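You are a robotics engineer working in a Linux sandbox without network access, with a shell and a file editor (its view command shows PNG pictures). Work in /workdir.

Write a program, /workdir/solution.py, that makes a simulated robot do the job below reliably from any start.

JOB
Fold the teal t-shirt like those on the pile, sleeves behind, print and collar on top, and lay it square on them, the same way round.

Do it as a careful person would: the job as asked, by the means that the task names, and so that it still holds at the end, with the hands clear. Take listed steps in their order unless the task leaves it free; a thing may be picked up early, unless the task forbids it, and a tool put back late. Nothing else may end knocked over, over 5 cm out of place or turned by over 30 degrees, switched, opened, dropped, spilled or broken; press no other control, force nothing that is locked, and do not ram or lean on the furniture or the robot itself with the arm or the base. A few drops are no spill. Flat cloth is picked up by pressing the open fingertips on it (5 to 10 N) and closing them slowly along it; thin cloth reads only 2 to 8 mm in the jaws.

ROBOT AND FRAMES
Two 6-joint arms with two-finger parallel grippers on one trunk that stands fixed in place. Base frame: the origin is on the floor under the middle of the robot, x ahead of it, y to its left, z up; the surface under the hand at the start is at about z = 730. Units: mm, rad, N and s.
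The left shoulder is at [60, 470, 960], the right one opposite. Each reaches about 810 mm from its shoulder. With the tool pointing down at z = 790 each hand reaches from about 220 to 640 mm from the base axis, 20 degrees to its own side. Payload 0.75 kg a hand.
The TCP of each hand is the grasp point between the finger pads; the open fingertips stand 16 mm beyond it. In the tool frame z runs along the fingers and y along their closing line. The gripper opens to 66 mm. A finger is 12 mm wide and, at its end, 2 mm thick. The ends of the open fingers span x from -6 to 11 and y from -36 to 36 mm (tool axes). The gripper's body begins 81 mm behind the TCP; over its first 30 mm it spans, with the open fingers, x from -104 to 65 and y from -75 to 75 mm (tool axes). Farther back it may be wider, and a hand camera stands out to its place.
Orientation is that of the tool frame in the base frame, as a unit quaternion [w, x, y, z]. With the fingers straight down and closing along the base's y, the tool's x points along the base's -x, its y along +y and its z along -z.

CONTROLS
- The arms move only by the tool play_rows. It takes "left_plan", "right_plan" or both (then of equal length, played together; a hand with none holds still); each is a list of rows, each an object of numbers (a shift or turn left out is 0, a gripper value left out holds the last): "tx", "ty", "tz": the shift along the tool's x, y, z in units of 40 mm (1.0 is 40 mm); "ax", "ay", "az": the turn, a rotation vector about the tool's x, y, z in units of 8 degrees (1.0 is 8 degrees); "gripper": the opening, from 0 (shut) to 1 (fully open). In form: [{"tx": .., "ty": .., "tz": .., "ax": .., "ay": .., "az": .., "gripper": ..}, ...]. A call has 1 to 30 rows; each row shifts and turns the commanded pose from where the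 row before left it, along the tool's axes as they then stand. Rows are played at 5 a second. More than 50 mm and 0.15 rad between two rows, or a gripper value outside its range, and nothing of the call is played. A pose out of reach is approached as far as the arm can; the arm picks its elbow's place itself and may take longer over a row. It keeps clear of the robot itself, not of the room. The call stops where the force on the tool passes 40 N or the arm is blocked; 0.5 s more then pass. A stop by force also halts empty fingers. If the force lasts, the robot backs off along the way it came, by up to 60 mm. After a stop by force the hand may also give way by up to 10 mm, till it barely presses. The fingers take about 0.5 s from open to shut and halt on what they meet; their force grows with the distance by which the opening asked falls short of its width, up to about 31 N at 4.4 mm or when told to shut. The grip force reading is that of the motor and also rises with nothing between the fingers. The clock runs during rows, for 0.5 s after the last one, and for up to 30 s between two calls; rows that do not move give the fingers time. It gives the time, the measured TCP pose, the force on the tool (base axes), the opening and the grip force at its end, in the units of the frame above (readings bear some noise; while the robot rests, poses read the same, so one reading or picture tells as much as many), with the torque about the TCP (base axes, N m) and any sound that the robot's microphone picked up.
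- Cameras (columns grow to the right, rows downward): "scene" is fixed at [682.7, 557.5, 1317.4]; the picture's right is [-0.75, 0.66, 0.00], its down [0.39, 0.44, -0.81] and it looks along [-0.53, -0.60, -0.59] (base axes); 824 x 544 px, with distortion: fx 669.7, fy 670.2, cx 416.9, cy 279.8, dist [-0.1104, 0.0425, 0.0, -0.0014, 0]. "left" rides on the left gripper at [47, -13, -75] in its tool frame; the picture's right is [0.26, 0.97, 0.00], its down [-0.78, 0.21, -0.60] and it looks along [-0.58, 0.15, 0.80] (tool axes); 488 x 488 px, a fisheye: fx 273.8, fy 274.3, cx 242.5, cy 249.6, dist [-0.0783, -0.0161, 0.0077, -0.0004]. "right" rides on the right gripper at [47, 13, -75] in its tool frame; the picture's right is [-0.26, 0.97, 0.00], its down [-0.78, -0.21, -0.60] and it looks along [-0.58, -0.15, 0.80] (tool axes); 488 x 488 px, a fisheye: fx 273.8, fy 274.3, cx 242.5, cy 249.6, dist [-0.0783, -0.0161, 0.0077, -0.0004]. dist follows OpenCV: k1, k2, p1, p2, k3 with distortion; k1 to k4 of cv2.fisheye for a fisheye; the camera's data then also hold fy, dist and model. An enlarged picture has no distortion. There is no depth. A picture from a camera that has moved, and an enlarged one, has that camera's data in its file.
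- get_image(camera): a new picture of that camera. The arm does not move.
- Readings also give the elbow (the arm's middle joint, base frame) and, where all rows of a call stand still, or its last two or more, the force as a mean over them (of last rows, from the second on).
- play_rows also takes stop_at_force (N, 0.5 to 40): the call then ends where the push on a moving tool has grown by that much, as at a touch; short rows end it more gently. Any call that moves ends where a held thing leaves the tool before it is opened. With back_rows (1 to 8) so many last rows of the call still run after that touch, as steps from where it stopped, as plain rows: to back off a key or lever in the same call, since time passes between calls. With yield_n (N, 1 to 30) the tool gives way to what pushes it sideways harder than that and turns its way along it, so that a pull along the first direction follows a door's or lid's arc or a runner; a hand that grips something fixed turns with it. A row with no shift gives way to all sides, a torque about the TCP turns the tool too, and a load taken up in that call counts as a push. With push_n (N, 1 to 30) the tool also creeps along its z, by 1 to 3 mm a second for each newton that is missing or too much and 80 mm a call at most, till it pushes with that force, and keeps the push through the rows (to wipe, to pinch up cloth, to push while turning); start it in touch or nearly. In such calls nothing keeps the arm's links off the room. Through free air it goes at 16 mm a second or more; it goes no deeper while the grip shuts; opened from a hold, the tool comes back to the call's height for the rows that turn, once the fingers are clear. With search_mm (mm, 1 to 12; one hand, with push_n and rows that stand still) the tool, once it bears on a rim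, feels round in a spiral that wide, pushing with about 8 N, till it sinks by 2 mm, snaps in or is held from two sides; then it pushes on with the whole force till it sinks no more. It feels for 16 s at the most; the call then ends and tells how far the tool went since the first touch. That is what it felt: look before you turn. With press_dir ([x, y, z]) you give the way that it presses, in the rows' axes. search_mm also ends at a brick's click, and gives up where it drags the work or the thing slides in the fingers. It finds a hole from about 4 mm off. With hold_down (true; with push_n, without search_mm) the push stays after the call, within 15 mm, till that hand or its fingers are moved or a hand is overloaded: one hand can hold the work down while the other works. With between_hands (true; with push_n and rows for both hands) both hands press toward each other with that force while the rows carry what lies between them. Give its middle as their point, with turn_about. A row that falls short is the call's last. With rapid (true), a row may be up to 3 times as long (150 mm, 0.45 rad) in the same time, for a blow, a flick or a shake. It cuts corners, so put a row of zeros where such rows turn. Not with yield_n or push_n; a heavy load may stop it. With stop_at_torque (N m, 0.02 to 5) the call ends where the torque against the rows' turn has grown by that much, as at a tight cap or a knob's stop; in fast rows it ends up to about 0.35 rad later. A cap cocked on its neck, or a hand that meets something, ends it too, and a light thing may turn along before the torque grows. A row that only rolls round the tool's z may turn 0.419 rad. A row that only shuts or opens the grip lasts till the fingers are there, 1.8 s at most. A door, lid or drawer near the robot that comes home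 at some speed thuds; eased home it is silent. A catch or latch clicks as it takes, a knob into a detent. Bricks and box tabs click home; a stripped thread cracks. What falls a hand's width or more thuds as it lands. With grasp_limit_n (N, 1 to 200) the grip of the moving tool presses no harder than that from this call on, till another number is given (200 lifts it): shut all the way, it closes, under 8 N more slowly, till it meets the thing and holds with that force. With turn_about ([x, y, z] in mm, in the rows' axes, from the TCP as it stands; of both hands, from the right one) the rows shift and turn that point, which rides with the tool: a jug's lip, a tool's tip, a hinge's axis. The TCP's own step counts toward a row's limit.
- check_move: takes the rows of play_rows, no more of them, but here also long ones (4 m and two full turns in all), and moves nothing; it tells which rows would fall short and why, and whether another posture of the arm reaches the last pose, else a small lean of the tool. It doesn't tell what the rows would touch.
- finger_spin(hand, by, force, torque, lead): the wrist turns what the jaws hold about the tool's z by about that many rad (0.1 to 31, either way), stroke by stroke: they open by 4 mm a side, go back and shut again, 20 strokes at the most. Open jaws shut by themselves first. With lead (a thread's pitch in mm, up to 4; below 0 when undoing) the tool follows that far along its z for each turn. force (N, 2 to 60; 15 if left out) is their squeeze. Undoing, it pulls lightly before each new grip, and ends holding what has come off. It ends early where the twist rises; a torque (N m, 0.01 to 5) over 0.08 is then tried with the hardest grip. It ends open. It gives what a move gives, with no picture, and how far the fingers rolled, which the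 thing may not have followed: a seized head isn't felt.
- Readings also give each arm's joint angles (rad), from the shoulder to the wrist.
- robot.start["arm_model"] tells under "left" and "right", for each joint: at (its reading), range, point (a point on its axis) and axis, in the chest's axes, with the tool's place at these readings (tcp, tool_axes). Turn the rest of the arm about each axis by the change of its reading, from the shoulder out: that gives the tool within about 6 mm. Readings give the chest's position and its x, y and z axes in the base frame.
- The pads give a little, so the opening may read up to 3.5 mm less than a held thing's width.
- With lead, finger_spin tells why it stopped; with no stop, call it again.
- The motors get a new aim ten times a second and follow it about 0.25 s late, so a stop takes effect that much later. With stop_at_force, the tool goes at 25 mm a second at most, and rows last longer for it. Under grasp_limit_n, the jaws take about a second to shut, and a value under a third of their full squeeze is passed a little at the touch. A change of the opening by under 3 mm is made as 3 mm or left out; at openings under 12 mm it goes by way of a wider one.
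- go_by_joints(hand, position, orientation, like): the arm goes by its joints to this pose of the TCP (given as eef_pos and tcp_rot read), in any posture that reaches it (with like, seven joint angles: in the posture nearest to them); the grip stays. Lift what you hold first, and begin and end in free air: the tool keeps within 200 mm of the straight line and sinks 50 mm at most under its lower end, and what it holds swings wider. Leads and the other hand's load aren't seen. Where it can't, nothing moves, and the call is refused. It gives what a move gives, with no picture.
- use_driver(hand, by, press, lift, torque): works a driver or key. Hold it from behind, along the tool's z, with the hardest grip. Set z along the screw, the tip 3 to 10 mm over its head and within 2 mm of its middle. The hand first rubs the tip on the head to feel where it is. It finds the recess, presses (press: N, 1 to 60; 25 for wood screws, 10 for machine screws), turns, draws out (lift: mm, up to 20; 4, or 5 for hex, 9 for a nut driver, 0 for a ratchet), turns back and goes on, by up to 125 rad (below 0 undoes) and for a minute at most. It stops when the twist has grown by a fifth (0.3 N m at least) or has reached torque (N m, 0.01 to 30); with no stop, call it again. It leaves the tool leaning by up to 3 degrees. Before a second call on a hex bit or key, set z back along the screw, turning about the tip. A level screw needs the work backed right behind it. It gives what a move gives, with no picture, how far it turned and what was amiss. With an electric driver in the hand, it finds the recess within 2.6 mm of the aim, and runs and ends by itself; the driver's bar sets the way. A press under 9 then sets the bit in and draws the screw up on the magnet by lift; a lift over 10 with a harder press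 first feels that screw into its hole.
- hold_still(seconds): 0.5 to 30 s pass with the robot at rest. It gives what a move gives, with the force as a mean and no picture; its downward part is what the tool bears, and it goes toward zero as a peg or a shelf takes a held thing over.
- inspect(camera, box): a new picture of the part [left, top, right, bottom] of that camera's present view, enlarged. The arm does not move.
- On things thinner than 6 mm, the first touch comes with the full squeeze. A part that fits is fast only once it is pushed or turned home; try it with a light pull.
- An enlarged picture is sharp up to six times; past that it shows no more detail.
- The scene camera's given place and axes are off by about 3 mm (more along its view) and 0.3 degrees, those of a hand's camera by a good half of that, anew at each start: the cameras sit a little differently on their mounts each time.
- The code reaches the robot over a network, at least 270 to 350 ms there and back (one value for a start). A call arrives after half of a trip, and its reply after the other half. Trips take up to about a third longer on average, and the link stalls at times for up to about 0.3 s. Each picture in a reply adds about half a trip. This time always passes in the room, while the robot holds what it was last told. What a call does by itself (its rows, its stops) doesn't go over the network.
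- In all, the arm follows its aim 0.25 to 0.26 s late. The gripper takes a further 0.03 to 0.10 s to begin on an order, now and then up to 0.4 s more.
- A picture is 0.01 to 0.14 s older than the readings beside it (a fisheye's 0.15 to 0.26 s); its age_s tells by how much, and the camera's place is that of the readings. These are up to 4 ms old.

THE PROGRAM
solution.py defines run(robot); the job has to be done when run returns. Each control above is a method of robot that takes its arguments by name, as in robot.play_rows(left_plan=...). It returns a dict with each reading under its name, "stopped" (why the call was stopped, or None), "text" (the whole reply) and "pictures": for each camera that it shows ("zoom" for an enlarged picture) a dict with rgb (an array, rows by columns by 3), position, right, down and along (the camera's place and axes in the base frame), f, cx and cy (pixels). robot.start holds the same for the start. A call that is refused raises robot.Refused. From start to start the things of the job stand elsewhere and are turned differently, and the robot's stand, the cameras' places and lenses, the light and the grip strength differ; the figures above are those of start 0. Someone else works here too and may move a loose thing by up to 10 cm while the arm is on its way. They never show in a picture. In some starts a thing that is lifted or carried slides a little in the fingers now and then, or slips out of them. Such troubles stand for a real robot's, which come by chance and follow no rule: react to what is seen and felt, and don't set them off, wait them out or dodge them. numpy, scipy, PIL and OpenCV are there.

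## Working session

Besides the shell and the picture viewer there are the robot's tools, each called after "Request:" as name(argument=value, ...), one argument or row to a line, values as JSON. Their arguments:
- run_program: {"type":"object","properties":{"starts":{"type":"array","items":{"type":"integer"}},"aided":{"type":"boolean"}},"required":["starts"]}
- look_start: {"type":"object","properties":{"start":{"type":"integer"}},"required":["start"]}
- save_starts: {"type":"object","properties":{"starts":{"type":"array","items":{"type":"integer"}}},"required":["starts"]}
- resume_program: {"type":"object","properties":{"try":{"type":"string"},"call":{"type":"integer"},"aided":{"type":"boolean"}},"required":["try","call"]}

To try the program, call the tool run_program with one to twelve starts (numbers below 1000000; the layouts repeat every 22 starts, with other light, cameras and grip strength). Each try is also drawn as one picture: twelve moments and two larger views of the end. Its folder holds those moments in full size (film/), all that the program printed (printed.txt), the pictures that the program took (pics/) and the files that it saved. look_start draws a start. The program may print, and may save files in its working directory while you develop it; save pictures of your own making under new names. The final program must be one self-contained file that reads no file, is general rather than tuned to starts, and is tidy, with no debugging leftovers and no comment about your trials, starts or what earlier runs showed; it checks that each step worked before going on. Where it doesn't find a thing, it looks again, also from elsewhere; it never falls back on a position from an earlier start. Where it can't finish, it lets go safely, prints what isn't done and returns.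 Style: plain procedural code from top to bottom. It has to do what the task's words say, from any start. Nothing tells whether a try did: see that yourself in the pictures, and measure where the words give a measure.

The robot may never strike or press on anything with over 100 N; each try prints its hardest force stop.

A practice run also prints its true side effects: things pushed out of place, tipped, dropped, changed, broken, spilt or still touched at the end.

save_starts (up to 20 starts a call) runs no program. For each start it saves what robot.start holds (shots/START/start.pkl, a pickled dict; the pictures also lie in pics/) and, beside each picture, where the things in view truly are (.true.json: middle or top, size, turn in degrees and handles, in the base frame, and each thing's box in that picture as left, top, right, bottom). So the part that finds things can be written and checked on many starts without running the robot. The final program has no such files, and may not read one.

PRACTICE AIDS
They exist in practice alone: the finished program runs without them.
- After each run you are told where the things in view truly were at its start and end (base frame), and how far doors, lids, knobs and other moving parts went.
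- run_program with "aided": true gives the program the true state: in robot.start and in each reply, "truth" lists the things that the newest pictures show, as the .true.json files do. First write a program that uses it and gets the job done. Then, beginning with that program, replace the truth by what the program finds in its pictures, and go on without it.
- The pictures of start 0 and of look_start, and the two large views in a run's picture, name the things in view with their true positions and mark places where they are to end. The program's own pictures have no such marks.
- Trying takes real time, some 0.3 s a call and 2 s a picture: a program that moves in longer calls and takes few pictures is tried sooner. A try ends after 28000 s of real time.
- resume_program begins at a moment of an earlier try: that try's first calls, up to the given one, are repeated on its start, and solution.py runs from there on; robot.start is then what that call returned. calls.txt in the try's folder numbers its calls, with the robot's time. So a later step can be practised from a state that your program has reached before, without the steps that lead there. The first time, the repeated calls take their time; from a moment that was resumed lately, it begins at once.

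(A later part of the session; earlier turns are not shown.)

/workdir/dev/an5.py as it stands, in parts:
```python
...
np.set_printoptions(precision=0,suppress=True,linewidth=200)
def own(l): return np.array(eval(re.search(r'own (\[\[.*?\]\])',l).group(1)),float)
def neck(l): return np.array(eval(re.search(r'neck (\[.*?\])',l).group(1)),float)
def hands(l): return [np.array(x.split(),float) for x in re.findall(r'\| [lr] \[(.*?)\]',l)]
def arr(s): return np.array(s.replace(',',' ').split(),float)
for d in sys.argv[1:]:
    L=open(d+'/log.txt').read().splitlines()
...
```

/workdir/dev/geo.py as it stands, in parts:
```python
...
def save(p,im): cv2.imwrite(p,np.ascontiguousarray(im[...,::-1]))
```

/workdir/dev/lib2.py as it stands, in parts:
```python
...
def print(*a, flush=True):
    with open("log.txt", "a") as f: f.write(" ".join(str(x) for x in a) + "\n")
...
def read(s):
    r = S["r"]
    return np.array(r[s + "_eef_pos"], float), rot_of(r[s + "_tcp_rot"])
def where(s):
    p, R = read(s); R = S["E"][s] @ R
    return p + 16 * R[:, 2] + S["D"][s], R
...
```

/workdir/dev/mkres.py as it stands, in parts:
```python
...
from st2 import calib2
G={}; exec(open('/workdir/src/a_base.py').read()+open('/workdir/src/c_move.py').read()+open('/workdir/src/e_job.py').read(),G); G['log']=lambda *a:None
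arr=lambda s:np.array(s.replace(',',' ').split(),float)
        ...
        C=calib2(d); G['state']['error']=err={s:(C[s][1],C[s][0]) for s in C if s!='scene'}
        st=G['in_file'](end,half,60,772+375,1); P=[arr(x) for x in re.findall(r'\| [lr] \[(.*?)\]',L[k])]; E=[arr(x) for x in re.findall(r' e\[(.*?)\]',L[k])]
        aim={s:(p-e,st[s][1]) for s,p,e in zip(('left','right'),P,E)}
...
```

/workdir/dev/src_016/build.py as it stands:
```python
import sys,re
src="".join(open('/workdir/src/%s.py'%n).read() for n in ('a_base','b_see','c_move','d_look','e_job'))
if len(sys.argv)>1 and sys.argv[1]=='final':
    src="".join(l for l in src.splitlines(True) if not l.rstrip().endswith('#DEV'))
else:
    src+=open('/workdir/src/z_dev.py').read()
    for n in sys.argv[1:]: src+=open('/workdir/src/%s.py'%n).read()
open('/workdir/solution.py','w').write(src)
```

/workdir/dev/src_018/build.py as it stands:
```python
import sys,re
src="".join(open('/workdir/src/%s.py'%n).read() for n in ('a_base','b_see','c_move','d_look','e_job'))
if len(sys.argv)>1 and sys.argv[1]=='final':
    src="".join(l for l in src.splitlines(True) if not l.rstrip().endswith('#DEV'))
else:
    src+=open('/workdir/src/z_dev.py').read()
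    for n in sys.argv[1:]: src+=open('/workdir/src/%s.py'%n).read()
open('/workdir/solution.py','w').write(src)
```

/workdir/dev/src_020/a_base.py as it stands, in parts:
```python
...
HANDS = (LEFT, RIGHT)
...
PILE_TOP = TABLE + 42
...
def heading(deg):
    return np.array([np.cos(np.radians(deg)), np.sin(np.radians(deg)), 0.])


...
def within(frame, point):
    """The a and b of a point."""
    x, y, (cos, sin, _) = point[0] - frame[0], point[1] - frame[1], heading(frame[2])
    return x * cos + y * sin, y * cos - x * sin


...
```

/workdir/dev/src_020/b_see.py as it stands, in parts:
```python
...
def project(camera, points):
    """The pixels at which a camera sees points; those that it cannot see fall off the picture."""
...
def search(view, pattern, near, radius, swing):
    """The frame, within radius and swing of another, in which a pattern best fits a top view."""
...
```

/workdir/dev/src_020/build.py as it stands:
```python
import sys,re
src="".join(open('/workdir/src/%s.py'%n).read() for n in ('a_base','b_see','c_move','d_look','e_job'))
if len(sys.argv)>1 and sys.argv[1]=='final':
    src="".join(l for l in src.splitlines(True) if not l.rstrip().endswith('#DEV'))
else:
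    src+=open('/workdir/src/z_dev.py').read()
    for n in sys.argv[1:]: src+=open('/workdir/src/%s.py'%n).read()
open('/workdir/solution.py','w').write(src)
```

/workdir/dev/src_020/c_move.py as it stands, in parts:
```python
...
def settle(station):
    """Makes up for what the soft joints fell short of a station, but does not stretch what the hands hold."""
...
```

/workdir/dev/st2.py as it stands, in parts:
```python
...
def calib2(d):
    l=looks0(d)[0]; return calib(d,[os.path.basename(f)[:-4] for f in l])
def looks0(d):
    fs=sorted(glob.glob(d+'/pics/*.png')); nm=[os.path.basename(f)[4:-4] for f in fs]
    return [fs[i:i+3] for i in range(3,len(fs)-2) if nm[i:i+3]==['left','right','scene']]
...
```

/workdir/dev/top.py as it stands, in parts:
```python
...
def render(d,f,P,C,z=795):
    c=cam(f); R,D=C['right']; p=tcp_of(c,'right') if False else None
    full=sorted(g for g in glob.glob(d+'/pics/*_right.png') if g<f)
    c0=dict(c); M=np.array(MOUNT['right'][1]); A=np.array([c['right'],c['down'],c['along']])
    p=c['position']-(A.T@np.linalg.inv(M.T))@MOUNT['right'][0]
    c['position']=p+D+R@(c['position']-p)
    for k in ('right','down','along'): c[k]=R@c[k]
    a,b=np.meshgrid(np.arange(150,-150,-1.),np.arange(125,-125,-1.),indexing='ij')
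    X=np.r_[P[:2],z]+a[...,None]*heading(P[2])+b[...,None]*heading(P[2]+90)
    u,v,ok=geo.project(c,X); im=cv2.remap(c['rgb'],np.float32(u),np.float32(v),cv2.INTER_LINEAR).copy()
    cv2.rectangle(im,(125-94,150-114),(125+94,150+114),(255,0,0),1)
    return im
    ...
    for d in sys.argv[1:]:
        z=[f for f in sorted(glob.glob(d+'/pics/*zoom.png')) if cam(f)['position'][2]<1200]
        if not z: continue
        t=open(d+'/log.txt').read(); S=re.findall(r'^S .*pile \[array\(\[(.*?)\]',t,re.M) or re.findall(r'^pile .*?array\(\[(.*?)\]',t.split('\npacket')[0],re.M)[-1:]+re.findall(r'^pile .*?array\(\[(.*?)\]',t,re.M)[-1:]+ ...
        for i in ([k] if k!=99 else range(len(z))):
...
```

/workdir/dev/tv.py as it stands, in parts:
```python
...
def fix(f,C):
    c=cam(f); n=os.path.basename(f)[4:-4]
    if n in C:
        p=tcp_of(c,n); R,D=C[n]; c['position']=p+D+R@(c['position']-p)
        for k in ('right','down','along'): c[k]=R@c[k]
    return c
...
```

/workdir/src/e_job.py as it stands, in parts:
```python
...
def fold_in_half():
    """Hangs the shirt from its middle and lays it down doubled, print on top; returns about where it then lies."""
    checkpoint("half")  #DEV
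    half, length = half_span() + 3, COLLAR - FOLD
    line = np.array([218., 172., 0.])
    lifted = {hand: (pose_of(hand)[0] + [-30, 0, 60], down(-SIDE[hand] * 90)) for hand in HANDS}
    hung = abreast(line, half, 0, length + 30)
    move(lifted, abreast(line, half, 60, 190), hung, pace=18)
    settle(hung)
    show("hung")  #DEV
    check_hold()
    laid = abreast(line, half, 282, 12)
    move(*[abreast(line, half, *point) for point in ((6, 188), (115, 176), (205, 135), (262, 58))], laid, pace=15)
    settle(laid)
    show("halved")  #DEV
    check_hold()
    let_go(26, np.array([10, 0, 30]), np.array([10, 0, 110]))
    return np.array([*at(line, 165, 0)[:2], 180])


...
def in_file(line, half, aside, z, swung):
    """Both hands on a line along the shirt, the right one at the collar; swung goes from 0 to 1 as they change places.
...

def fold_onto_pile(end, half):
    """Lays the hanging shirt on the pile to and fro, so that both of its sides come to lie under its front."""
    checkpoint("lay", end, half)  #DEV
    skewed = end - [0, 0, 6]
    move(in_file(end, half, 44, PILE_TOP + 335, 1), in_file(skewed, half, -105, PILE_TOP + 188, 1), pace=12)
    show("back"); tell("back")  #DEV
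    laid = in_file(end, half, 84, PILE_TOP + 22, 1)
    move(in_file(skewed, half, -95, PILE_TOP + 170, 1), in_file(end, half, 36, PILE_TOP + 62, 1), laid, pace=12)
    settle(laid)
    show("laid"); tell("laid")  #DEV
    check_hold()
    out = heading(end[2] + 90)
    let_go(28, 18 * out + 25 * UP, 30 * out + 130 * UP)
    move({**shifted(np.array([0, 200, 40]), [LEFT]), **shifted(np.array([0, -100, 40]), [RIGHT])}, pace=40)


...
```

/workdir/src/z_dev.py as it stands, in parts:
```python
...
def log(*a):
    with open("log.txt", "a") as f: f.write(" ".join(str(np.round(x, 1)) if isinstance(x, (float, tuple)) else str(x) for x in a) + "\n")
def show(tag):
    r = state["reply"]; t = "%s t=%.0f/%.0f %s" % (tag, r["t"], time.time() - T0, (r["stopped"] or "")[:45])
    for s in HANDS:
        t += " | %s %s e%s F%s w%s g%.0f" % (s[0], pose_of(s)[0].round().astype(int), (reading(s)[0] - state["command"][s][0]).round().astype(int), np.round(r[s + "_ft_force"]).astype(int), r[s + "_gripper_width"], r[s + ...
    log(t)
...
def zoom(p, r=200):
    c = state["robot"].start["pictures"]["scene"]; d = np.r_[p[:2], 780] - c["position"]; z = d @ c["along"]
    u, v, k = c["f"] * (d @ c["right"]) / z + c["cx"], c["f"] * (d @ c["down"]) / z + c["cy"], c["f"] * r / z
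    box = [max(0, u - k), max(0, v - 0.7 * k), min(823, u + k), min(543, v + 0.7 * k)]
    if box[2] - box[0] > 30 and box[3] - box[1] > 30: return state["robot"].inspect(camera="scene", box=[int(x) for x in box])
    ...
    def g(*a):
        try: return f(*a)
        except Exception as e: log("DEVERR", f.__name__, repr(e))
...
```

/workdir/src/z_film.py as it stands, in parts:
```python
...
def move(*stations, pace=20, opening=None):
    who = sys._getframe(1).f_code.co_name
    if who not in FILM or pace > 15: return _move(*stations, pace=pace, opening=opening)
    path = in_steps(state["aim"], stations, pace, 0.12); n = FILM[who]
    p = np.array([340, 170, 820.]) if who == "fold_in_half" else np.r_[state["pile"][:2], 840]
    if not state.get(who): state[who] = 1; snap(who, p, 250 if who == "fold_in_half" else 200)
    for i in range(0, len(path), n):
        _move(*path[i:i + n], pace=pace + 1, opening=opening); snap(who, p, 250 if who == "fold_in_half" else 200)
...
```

View /workdir/pics/m.png

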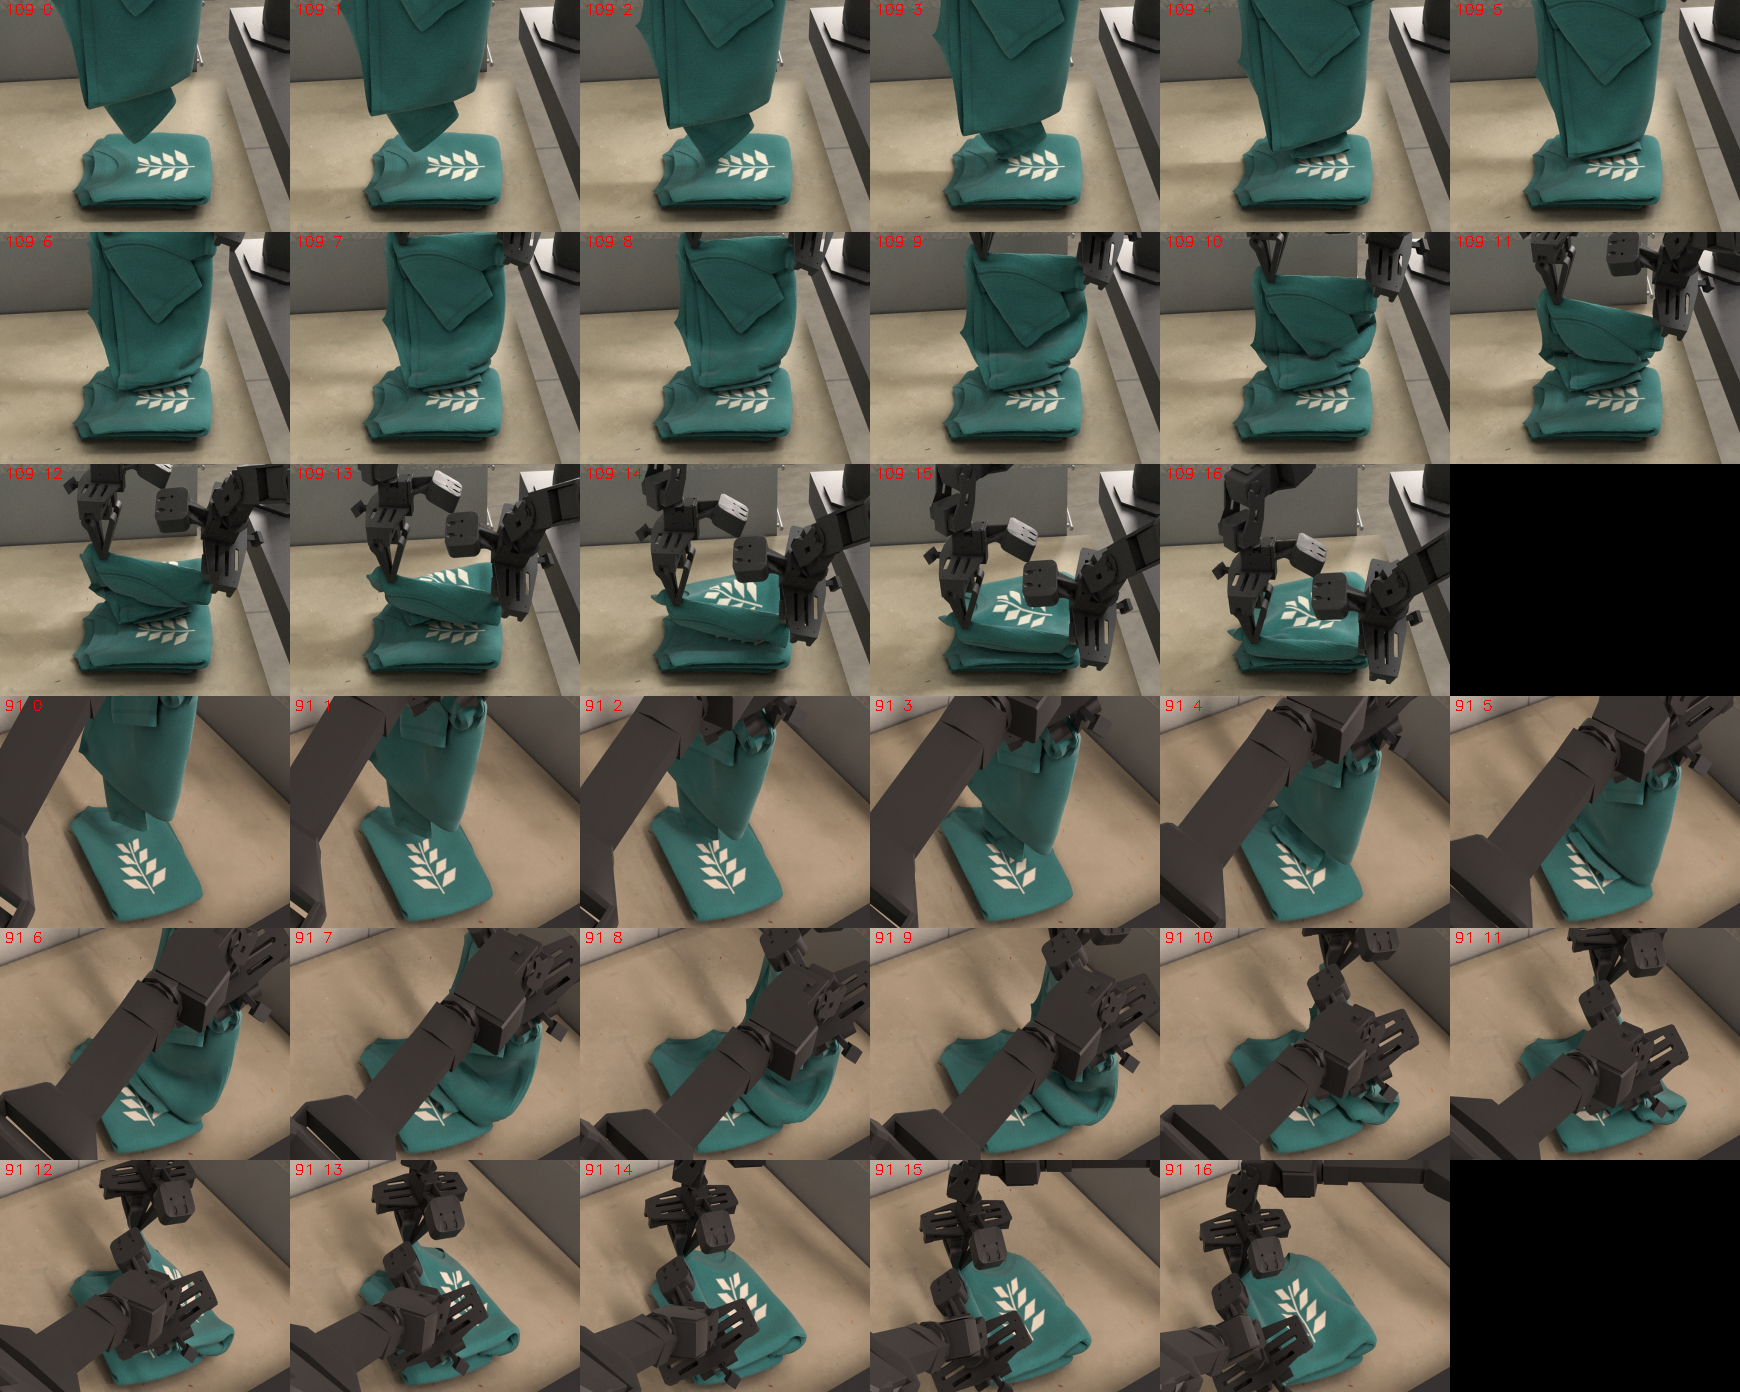

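```bash
cd /workdir/src; python3 - <<'E'
s=open('e_job.py').read()
i=s.index('    skewed = end - [0, 0, 6]'); j=s.index('    settle(laid)\n    show("laid"); tell')
s=s[:i]+'''    stations = [{hand: in_file(end, half, aside, PILE_TOP + height, 1)[hand] for hand, (aside, height) in zip(HANDS, points)}
                for points in TO_AND_FRO]
    laid = stations[-1]
    move(*stations, pace=12)
'''+s[j:]
s=s.replace('''def fold_onto_pile(end, half):''','''# The way of the left and the right hand over the pile, each as (b, height).
TO_AND_FRO = [((44, 335), (44, 335)), ((-97, 188), (-113, 188)), ((-30, 172), (-60, 150)), ((30, 125), (15, 90)), ((68, 65), (55, 50)), ((84, 22), (84, 22))]


def fold_onto_pile(end, half):''')
open('e_job.py','w').write(s)
E
cat > /workdir/dev/lay.py <<'E'
# lay.py first_try_number : top and side views of resumed lays
import sys,os,glob,re
from top import *
rows=[]; ds=[d for d in sorted(glob.glob('/workdir/runs/*')) if int(sys.argv[1])<=int(os.path.basename(d)[:3])<=int((sys.argv+[999])[2])]
for d in ds:
    t=open(d+'/log.txt').read(); src='/workdir/runs/'+re.search(r'RESUME (\S+)',t).group(1)
    z=sorted(glob.glob(d+'/pics/*zoom.png')); zr=[f for f in z if cam(f)['position'][2]<1200]; zs=[f for f in z if f not in zr]
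    S=re.findall(r'^S .*pile \[array\(\[(.*?)\]',t,re.M)
    if not S: print(d,t[-300:]); continue
    im=render(d,zr[-1],np.array(eval(S[-1])),calib2(src)); cv2.putText(im,os.path.basename(d).replace('start',''),(3,14),0,0.5,(0,0,255),2)
    if os.environ.get('Z'): im=np.vstack([im,cv2.resize(cv2.imread(zs[-1])[...,::-1],(250,175),interpolation=cv2.INTER_AREA)])
    rows.append(im); print(os.path.basename(d),re.findall(r'^T laid top (\S+)',t,re.M),[l[:60] for l in t.splitlines() if l.startswith(('SHORT','STOP','UNR'))][:3])
n=int(os.environ.get('N',6))
while len(rows)%n: rows.append(rows[0]*0)
geo.save('/workdir/pics/m.png',np.vstack([np.hstack(rows[i:i+n]) for i in range(0,len(rows),n)]))
E
python3 build.py z_cp z_res z_lay
```

```text
(no output)
```

Request:
resume_program(
  try="021_start109",
  call=108,
  aided=true,
)

```text
start 109: the program ran to its end; ended at 225 s after 15 calls; force stops 0; side effects: tee pile was pushed out of place; picture: runs/024_start109/film.png
truly, at the start (base frame, mm): teal t-shirt middle [498.0, 131.0, 732.0], its own corners (two of the hem, then the upper outer ends) [[273.0, -43.0, 732.0], [261.0, 290.0, 732.0], [604.0, 387.0, 733.0], [622.0, -117.0, 733.0]], the middle of its top edge [701.0, 138.0, 732.0], 100% lying open
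truly, at the end (base frame, mm): teal t-shirt middle [396.0, -147.0, 785.0], its own corners (two of the hem, then the upper outer ends) [[487.0, -118.0, 773.0], [457.0, -165.0, 773.0], [424.0, -164.0, 773.0], [404.0, -167.0, 782.0]], the middle of its top edge [515.0, -167.0, 771.0], 30% lying open; folded teal t-shirt middle [398.0, -157.0, 761.0], turned -97.0 degrees; folded teal t-shirt middle [423.0, -186.0, 740.0], turned -98.0 degrees
```

Request:
resume_program(
  try="021_start91",
  call=123,
  aided=true,
)

```text
start 91: the program ran to its end; ended at 241 s after 15 calls; force stops 0; side effects: tee pile was pushed out of place; picture: runs/025_start91/film.png
truly, at the start (base frame, mm): teal t-shirt middle [459.0, 137.0, 732.0], its own corners (two of the hem, then the upper outer ends) [[206.0, 5.0, 732.0], [254.0, 335.0, 732.0], [609.0, 371.0, 733.0], [537.0, -129.0, 733.0]], the middle of its top edge [660.0, 108.0, 732.0], 100% lying open
truly, at the end (base frame, mm): teal t-shirt middle [385.0, -147.0, 785.0], its own corners (two of the hem, then the upper outer ends) [[478.0, -127.0, 773.0], [459.0, -176.0, 773.0], [433.0, -151.0, 775.0], [403.0, -174.0, 789.0]], the middle of its top edge [499.0, -166.0, 773.0], 31% lying open; folded teal t-shirt middle [396.0, -156.0, 761.0], turned -100.0 degrees; folded teal t-shirt middle [421.0, -186.0, 740.0], turned -103.0 degrees
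```

Request:
resume_program(
  try="021_start88",
  call=109,
  aided=true,
)

```text
start 88: the program ran to its end; ended at 218 s after 15 calls; force stops 0; side effects: tee pile was pushed out of place; picture: runs/026_start88/film.png
truly, at the start (base frame, mm): teal t-shirt middle [442.0, 136.0, 732.0], its own corners (two of the hem, then the upper outer ends) [[184.0, 13.0, 732.0], [244.0, 341.0, 732.0], [600.0, 364.0, 733.0], [510.0, -133.0, 733.0]], the middle of its top edge [642.0, 100.0, 732.0], 100% lying open; folded teal t-shirt middle [444.0, -310.0, 761.0], turned -88.0 degrees; folded teal t-shirt middle [455.0, -317.0, 740.0], turned -91.0 degrees
truly, at the end (base frame, mm): teal t-shirt middle [369.0, -149.0, 786.0], its own corners (two of the hem, then the upper outer ends) [[464.0, -107.0, 773.0], [438.0, -146.0, 773.0], [402.0, -155.0, 772.0], [378.0, -159.0, 790.0]], the middle of its top edge [486.0, -151.0, 774.0], 29% lying open; folded teal t-shirt middle [391.0, -156.0, 761.0], turned -88.0 degrees; folded teal t-shirt middle [408.0, -175.0, 740.0], turned -90.0 degrees
truly, parts that move: second sink counter drawer slides from 0 (shut) to 475 (open) mm: 0 at the start, 0 to 0 on the way, 0 at the end
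```

Request:
resume_program(
  try="019_start84",
  call=103,
  aided=true,
)

```text
start 84: the program ran to its end; ended at 216 s after 15 calls; force stops 0; side effects: tee pile was pushed out of place; picture: runs/027_start84/film.png
truly, at the start (base frame, mm): teal t-shirt middle [481.0, 158.0, 732.0], its own corners (two of the hem, then the upper outer ends) [[254.0, -14.0, 732.0], [245.0, 319.0, 732.0], [589.0, 413.0, 733.0], [603.0, -91.0, 733.0]], the middle of its top edge [684.0, 163.0, 732.0], 100% lying open; folded teal t-shirt middle [417.0, -379.0, 761.0], turned -78.0 degrees; folded teal t-shirt middle [430.0, -378.0, 740.0], turned -81.0 degrees
truly, at the end (base frame, mm): teal t-shirt middle [373.0, -157.0, 787.0], its own corners (two of the hem, then the upper outer ends) [[447.0, -167.0, 791.0], [382.0, -141.0, 777.0], [460.0, -157.0, 778.0], [392.0, -183.0, 791.0]], the middle of its top edge [498.0, -173.0, 773.0], 29% lying open; folded teal t-shirt middle [386.0, -165.0, 761.0], turned -98.0 degrees; folded teal t-shirt middle [392.0, -189.0, 740.0], turned -97.0 degrees
truly, parts that move: spray bottle trigger turns from 0 (shut) to 20 (open) degrees: -0 at the start, -0 to -0 on the way, -0 at the end; top sink counter drawer slides from 0 (shut) to 475 (open) mm: 0 at the start, 0 to 0 on the way, 0 at the end; second sink counter drawer slides from 0 (shut) to 475 (open) mm: 0 at the start, 0 to 0 on the way, 0 at the end
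```

```bash
cd /workdir/dev; Z=1 python3 lay.py 22
```

```text
022_start109 ['820.0', '819.0'] []
023_start91 ['815.0', '812.0'] ['SHORT right hand : row 14 (row 14: joint 5 at its end (1 is ']
024_start109 ['823.0', '823.0'] []
025_start91 ['835.0', '834.0'] ['SHORT right hand : row 14 (row 14: joint 5 at its end (1 is ']
026_start88 ['822.0', '820.0'] []
027_start84 ['816.0', '815.0'] []
```

View /workdir/pics/m.png

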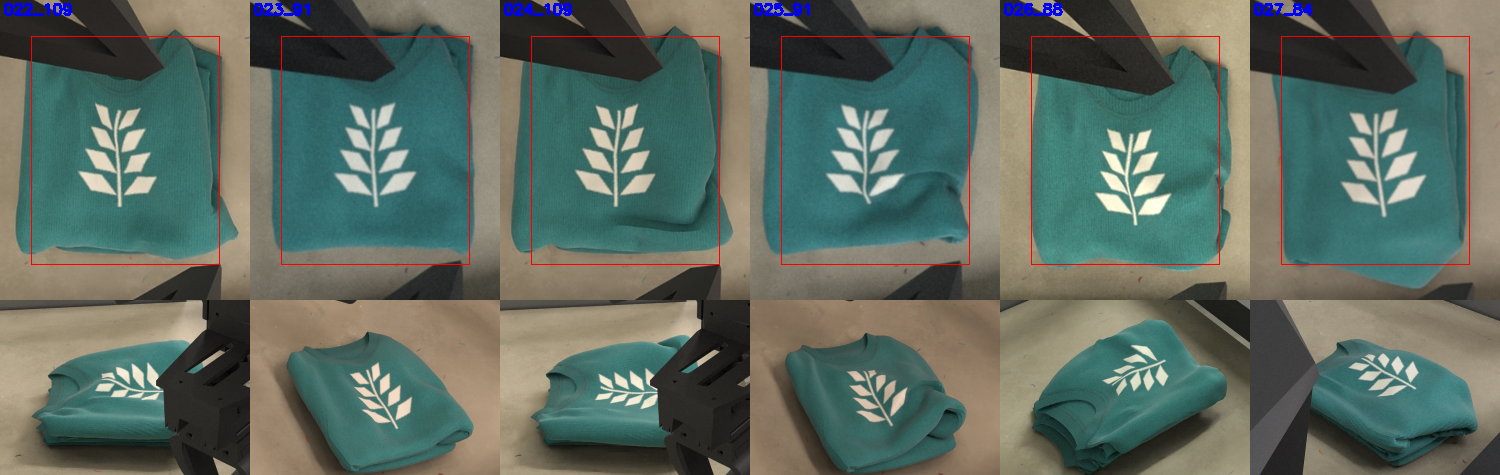

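```bash
cd /workdir/src; python3 - <<'E'
import re
s=open('e_job.py').read()
s=re.sub(r'TO_AND_FRO = .*','TO_AND_FRO = [((44, 335), (44, 335)), ((14, 266), (0, 280)), ((-55, 238), (-65, 236)), ((-97, 186), (-113, 188)), ((-88, 168), (-102, 170)), ((36, 62), (36, 62)), ((84, 22), (84, 22))]',s)
open('e_job.py','w').write(s)
E
python3 build.py z_cp z_res z_lay
```

```text
(no output)
```

Request:
resume_program(
  try="021_start109",
  call=108,
  aided=true,
)

```text
start 109: the program ran to its end; ended at 225 s after 15 calls; force stops 0; side effects: tee pile was pushed out of place; picture: runs/028_start109/film.png
truly, at the start (base frame, mm): teal t-shirt middle [498.0, 131.0, 732.0], its own corners (two of the hem, then the upper outer ends) [[273.0, -43.0, 732.0], [261.0, 290.0, 732.0], [604.0, 387.0, 733.0], [622.0, -117.0, 733.0]], the middle of its top edge [701.0, 138.0, 732.0], 100% lying open
truly, at the end (base frame, mm): teal t-shirt middle [401.0, -145.0, 786.0], its own corners (two of the hem, then the upper outer ends) [[488.0, -125.0, 773.0], [460.0, -140.0, 780.0], [435.0, -163.0, 773.0], [417.0, -176.0, 797.0]], the middle of its top edge [516.0, -163.0, 770.0], 28% lying open; folded teal t-shirt middle [398.0, -157.0, 761.0], turned -97.0 degrees; folded teal t-shirt middle [423.0, -186.0, 740.0], turned -98.0 degrees
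```

Request:
resume_program(
  try="021_start91",
  call=123,
  aided=true,
)

```text
start 91: the program ran to its end; ended at 241 s after 15 calls; force stops 0; side effects: tee pile was pushed out of place; picture: runs/029_start91/film.png
truly, at the start (base frame, mm): teal t-shirt middle [459.0, 137.0, 732.0], its own corners (two of the hem, then the upper outer ends) [[206.0, 5.0, 732.0], [254.0, 335.0, 732.0], [609.0, 371.0, 733.0], [537.0, -129.0, 733.0]], the middle of its top edge [660.0, 108.0, 732.0], 100% lying open
truly, at the end (base frame, mm): teal t-shirt middle [390.0, -140.0, 785.0], its own corners (two of the hem, then the upper outer ends) [[473.0, -130.0, 774.0], [471.0, -147.0, 773.0], [449.0, -138.0, 774.0], [414.0, -179.0, 783.0]], the middle of its top edge [503.0, -163.0, 773.0], 27% lying open; folded teal t-shirt middle [395.0, -156.0, 761.0], turned -101.0 degrees; folded teal t-shirt middle [421.0, -186.0, 740.0], turned -103.0 degrees
```

Request:
resume_program(
  try="021_start88",
  call=109,
  aided=true,
)

```text
start 88: the program ran to its end; ended at 219 s after 15 calls; force stops 0; side effects: tee pile was pushed out of place; picture: runs/030_start88/film.png
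truly, at the start (base frame, mm): teal t-shirt middle [442.0, 136.0, 732.0], its own corners (two of the hem, then the upper outer ends) [[184.0, 13.0, 732.0], [244.0, 341.0, 732.0], [600.0, 364.0, 733.0], [510.0, -133.0, 733.0]], the middle of its top edge [642.0, 100.0, 732.0], 100% lying open; folded teal t-shirt middle [444.0, -310.0, 761.0], turned -88.0 degrees; folded teal t-shirt middle [455.0, -317.0, 740.0], turned -91.0 degrees
truly, at the end (base frame, mm): teal t-shirt middle [373.0, -147.0, 787.0], its own corners (two of the hem, then the upper outer ends) [[468.0, -110.0, 773.0], [451.0, -136.0, 773.0], [414.0, -154.0, 773.0], [389.0, -172.0, 794.0]], the middle of its top edge [487.0, -149.0, 773.0], 28% lying open; folded teal t-shirt middle [391.0, -156.0, 761.0], turned -88.0 degrees; folded teal t-shirt middle [408.0, -175.0, 740.0], turned -90.0 degrees
```

Request:
resume_program(
  try="019_start84",
  call=103,
  aided=true,
)

```text
start 84: the program ran to its end; ended at 216 s after 15 calls; force stops 0; side effects: tee pile was pushed out of place; picture: runs/031_start84/film.png
truly, at the start (base frame, mm): teal t-shirt middle [481.0, 158.0, 732.0], its own corners (two of the hem, then the upper outer ends) [[254.0, -14.0, 732.0], [245.0, 319.0, 732.0], [589.0, 413.0, 733.0], [603.0, -91.0, 733.0]], the middle of its top edge [684.0, 163.0, 732.0], 100% lying open; folded teal t-shirt middle [417.0, -379.0, 761.0], turned -78.0 degrees; folded teal t-shirt middle [430.0, -378.0, 740.0], turned -81.0 degrees
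truly, at the end (base frame, mm): teal t-shirt middle [374.0, -156.0, 787.0], its own corners (two of the hem, then the upper outer ends) [[443.0, -168.0, 787.0], [386.0, -138.0, 779.0], [467.0, -161.0, 776.0], [389.0, -186.0, 793.0]], the middle of its top edge [495.0, -176.0, 774.0], 29% lying open; folded teal t-shirt middle [387.0, -163.0, 761.0], turned -99.0 degrees; folded teal t-shirt middle [392.0, -189.0, 740.0], turned -97.0 degrees
```

```bash
cd /workdir/dev; Z=1 N=4 python3 lay.py 28
```

```text
028_start109 ['816.0', '815.0'] []
029_start91 ['812.0', '806.0'] ['SHORT right hand : row 14 (row 14: joint 5 at its end (1 is ']
030_start88 ['834.0', '832.0'] []
031_start84 ['814.0', '815.0'] []
```

View /workdir/pics/m.png

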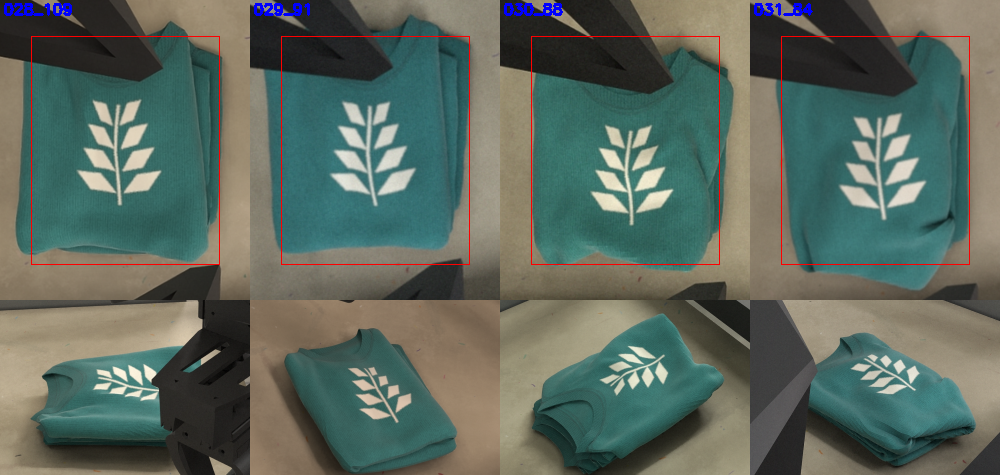

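```bash
cd /workdir/dev; cat > an7.py <<'E'
exec(open('an5.py').read().split('for d in sys.argv')[0])
for d in sys.argv[1:]:
    L=open(d+'/log.txt').read().splitlines()
    try:
        k=[k for k,l in enumerate(L) if l.startswith('turned')][0]; s=max(i for i in range(k) if L[i].startswith('shut'))
        t=d.split('/')[-1].replace('start','').ljust(8); G=arr(re.search(r'\[(.*?)\]',[l for l in L[:s] if l.startswith('front')][-1]).group(1))
        o=own([l for l in L[:s] if l.startswith('T half')][-1]); fold=-70-float([l for l in L[:s] if l.startswith('fold')][-1].split()[1].replace('None','45'))
        for i,h in enumerate('lr'):
            P=[re.search(r"'%s': \(array\(\[(.*?)\]\), ([-\d.]+)"%h,l) for l in L[s-9:s] if 'press' in l]; P=[p for p in P if p]
            w=[re.findall(r' w([\d.]+) g(\d+)',L[j])[i] for j in (s,s+1,k)]; p=hands(L[s])[i]; e=arr(re.findall(r' e\[(.*?)\]',L[s])[i])
            t+=' | %s n%d F%4.1f z%3.0f e%2.0f a%4.0f b%4.0f w %s'%(h,len(P),float(P[-1].group(2)),p[2],e[2],*within(G,p),' '.join(('%s/%s'%x).ljust(7) for x in w))
        print(t,'fold %.0f hem %.0f'%(fold,within(G,o[0])[0]))
    except Exception as e: print(d,repr(e))
E
python3 an7.py ../runs/01[6-9]_* ../runs/02[01]_*
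```

```text
../runs/016_start22 IndexError('list index out of range')
../runs/016_start25 IndexError('list index out of range')
../runs/016_start26 IndexError('list index out of range')
../runs/016_start29 IndexError('list index out of range')
../runs/016_start33 IndexError('list index out of range')
../runs/016_start35 IndexError('list index out of range')
../runs/016_start36 IndexError('list index out of range')
../runs/016_start40 IndexError('list index out of range')
017_44   | l n3 F 9.7 z736 e 9 a-100 b 105 w 5.1/7   4.4/5   4.0/3   | r n4 F 9.1 z737 e13 a  60 b 103 w 7.8/8   7.2/6   6.5/4   fold -110 hem 78
017_46   | l n5 F11.3 z733 e13 a-101 b 106 w 8.1/9   7.5/7   6.7/4   | r n2 F10.5 z741 e10 a  59 b 102 w 6.7/8   6.4/8   6.1/6   fold -115 hem 39
017_47   | l n4 F10.7 z736 e12 a-105 b 107 w 6.6/13  6.6/12  6.2/12  | r n4 F10.4 z741 e17 a  59 b 101 w 5.9/22  5.5/21  4.7/20  fold -120 hem 37
017_52   | l n4 F11.0 z734 e10 a-101 b 105 w 7.0/15  6.7/14  6.1/12  | r n5 F 9.8 z739 e19 a  58 b 100 w 6.3/8   5.6/4   5.4/3   fold -114 hem 68
017_54   | l n4 F13.2 z737 e13 a-100 b 107 w 6.9/8   5.7/5   3.0/33  | r n3 F 9.9 z739 e12 a  60 b 101 w 6.9/9   6.6/7   6.3/6   fold -112 hem 77
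../runs/017_start55 IndexError('list index out of range')
017_60   | l n3 F 9.9 z734 e 7 a -99 b 105 w 7.9/8   7.6/7   6.7/4   | r n4 F10.7 z737 e14 a  60 b 101 w 4.3/33  4.1/33  3.9/33  fold -114 hem 54
017_65   | l n5 F10.5 z734 e14 a-104 b 108 w 7.6/12  7.3/10  6.3/7   | r n4 F10.6 z740 e17 a  59 b 100 w 4.8/33  4.7/33  4.2/33  fold -119 hem 49
018_44   | l n4 F11.3 z735 e12 a-102 b 107 w 6.3/13  4.4/28  3.8/28  | r n5 F10.4 z736 e16 a  59 b 100 w 7.0/17  6.8/16  5.1/28  fold -111 hem 69
018_46   | l n5 F10.1 z734 e14 a-102 b 106 w 7.5/25  7.0/23  5.5/19  | r n4 F11.2 z741 e17 a  60 b 100 w 7.8/9   6.7/6   6.1/4   fold -118 hem 41
018_47   | l n4 F 9.1 z736 e12 a-103 b 106 w 7.0/11  7.0/10  6.6/8   | r n4 F11.2 z741 e18 a  59 b 101 w 6.2/8   4.3/31  4.3/31  fold -117 hem 45
018_52   | l n4 F10.5 z733 e10 a-100 b 106 w 7.2/16  6.8/14  4.7/33  | r n3 F10.8 z740 e13 a  59 b 101 w 6.8/16  6.7/15  6.1/12  fold -115 hem 47
018_54   | l n3 F10.0 z738 e10 a-102 b 105 w 4.8/33  4.8/33  4.2/33  | r n3 F 9.3 z739 e12 a  60 b 102 w 6.9/9   6.6/7   6.0/4   fold -118 hem 57
018_55   | l n4 F10.6 z735 e11 a-103 b 107 w 5.1/28  5.0/28  4.2/29  | r n5 F10.2 z738 e18 a  60 b 100 w 6.1/10  4.2/28  3.8/28  fold -116 hem 38
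018_60   | l n4 F10.5 z734 e11 a-100 b 105 w 5.0/8   4.2/6   4.1/5   | r n6 F12.1 z737 e20 a  60 b 101 w 6.8/21  6.5/20  4.8/33  fold -115 hem 51
018_65   | l n4 F 9.0 z734 e10 a-107 b 105 w 6.6/33  6.5/33  5.5/33  | r n3 F10.8 z741 e14 a  59 b 102 w 4.3/33  4.2/33  3.9/33  fold -121 hem 39
019_66   | l n4 F 9.0 z736 e12 a-101 b 104 w 6.5/9   3.1/33  3.1/34  | r n6 F10.3 z735 e19 a  60 b 101 w 4.4/34  4.2/32  3.6/33  fold -116 hem 45
019_68   | l n4 F 9.1 z733 e10 a-100 b 106 w 7.2/14  7.0/13  6.0/10  | r n4 F 9.2 z741 e17 a  60 b 100 w 7.6/5   7.0/4   6.8/4   fold -115 hem 32
019_69   | l n5 F11.9 z736 e16 a-100 b 105 w 8.2/9   7.4/6   6.6/3   | r n5 F10.8 z742 e22 a  60 b 101 w 7.8/10  7.0/8   6.2/6   fold -111 hem 66
019_74   | l n3 F10.2 z734 e 7 a -99 b 107 w 7.0/6   6.3/5   5.9/4   | r n3 F 9.5 z739 e12 a  60 b 100 w 6.7/4   4.1/23  4.1/23  fold -108 hem 82
019_76   | l n4 F13.1 z737 e14 a-104 b 107 w 5.0/33  5.0/33  4.3/33  | r n4 F 9.1 z739 e15 a  61 b 101 w 4.3/33  4.3/33  4.0/33  fold -118 hem 57
019_83   | l n5 F 9.4 z732 e12 a-104 b 107 w 8.1/8   7.4/6   6.8/5   | r n5 F 9.3 z737 e17 a  59 b 100 w 6.2/20  6.2/19  5.6/17  fold -117 hem 51
019_84   | l n3 F 9.5 z737 e10 a-102 b 105 w 7.3/6   3.4/26  3.2/26  | r n2 F 9.1 z744 e13 a  58 b 102 w 7.9/5   3.6/26  3.5/26  fold -117 hem 33
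019_87   | l n3 F10.4 z734 e 7 a-106 b 105 w 5.3/33  5.3/33  4.3/33  | r n3 F10.0 z741 e13 a  59 b 100 w 2.8/33  2.8/33  2.5/34  fold -120 hem 53
020_66   | l n5 F12.2 z735 e15 a-103 b 103 w 5.5/6   3.1/33  2.9/33  | r n5 F11.1 z736 e16 a  60 b 101 w 7.0/7   6.5/6   3.6/33  fold -110 hem 28
020_69   | l n5 F13.1 z736 e16 a-101 b 107 w 7.8/11  7.0/10  6.6/7   | r n4 F 9.4 z742 e18 a  60 b 100 w 6.6/10  4.7/33  4.3/33  fold -111 hem 63
020_74   | l n3 F11.1 z734 e 6 a-102 b 108 w 6.7/8   4.4/23  4.4/24  | r n5 F 9.7 z739 e19 a  61 b 100 w 7.4/5   6.3/2   4.1/23  fold -116 hem 55
020_84   | l n3 F10.2 z737 e10 a-107 b 105 w 4.5/26  4.3/26  4.2/26  | r n3 F10.1 z743 e16 a  59 b 101 w 7.4/6   6.5/4   6.1/3   fold -120 hem 47
021_102  | l n4 F 9.8 z735 e11 a-107 b 106 w 8.1/10  7.6/9   6.4/5   | r n4 F 9.0 z739 e15 a  59 b 101 w 4.5/33  4.2/34  3.9/33  fold -121 hem 65
021_104  | l n4 F11.6 z734 e10 a-103 b 106 w 8.0/12  7.6/11  7.2/10  | r n5 F 9.9 z737 e17 a  60 b 101 w 7.0/7   6.8/6   6.4/5   fold -118 hem 57
021_106  | l n2 F 9.7 z737 e 7 a-105 b 104 w 6.3/33  5.9/33  5.2/33  | r n3 F 9.0 z743 e16 a  59 b 102 w 5.5/33  5.5/33  5.2/34  fold -119 hem 73
021_109  | l n5 F12.7 z733 e13 a-109 b 105 w 6.1/20  6.1/19  4.8/31  | r n3 F 9.2 z741 e14 a  59 b 102 w 6.8/10  6.5/8   6.5/9   fold -122 hem 63
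021_88   | l n4 F10.9 z735 e11 a -99 b 105 w 3.6/33  3.3/33  3.0/33  | r n3 F 9.4 z736 e 9 a  61 b 100 w 6.6/7   6.3/6   5.7/5   fold -113 hem 74
021_91   | l n4 F10.7 z736 e12 a-105 b 107 w 6.3/15  6.0/14  4.8/33  | r n3 F12.2 z740 e13 a  60 b 100 w 6.3/10  4.8/33  4.5/33  fold -120 hem 76
021_96   | l n4 F10.3 z734 e10 a-106 b 105 w 7.3/8   6.8/6   6.0/5   | r n5 F 9.9 z739 e19 a  60 b 102 w 6.8/11  6.4/10  4.5/31  fold -119 hem 76
021_99   | l n3 F10.4 z735 e 8 a-104 b 106 w 3.8/34  3.8/33  3.2/33  | r n3 F10.0 z737 e10 a  60 b 102 w 4.2/33  4.2/33  3.8/33  fold -118 hem 63
```

```bash
cd /workdir/dev; cat > st4.py <<'E'
# doubled shirt in its own frame, with the true hem corners
from st2 import *
import re
ims=[]; arr=lambda s:np.array(s.replace(',',' ').split(),float)
for d in sys.argv[1:]:
    C=calib2(d); L=looks0(d); T=open(d+'/log.txt').read().splitlines()
    j=max(k for k,l in enumerate(T) if l.startswith('T half')); G=arr(re.search(r'\[(.*?)\]',[l for l in T[:j] if l.startswith('front')][-1]).group(1))
    o=np.array(eval(re.search(r'own (\[\[.*?\]\])',T[j]).group(1)),float)
    a,b=np.meshgrid(np.arange(150,-150,-1.25),np.arange(270,-270,-1.25),indexing='ij'); X=np.r_[G[:2],742]+a[...,None]*heading(G[2])+b[...,None]*heading(G[2]+90)
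    hs=[]
    for f in L[-1][:2]:
        c=fix(f,C); u,v,ok=geo.project(c,X); hs.append(cv2.remap(c['rgb'],np.float32(u),np.float32(v),cv2.INTER_LINEAR))
    im=np.where((b>0)[...,None],hs[1],hs[0]).copy()
    for q in o[:2]:
        x,y=within(G,q); cv2.circle(im,(int((270-y)/1.25),int((150-x)/1.25)),3,(255,0,0),-1)
    cv2.putText(im,os.path.basename(d).replace('start',''),(3,14),0,0.5,(0,0,255),2); ims.append(im)
n=4
while len(ims)%n: ims.append(ims[0]*0)
geo.save('/workdir/pics/m.png',np.vstack([np.hstack(ims[i:i+n]) for i in range(0,len(ims),n)]))
E
python3 st4.py ../runs/021_* ../runs/019_start{84,87,74,69}
```

```text
(no output)
```

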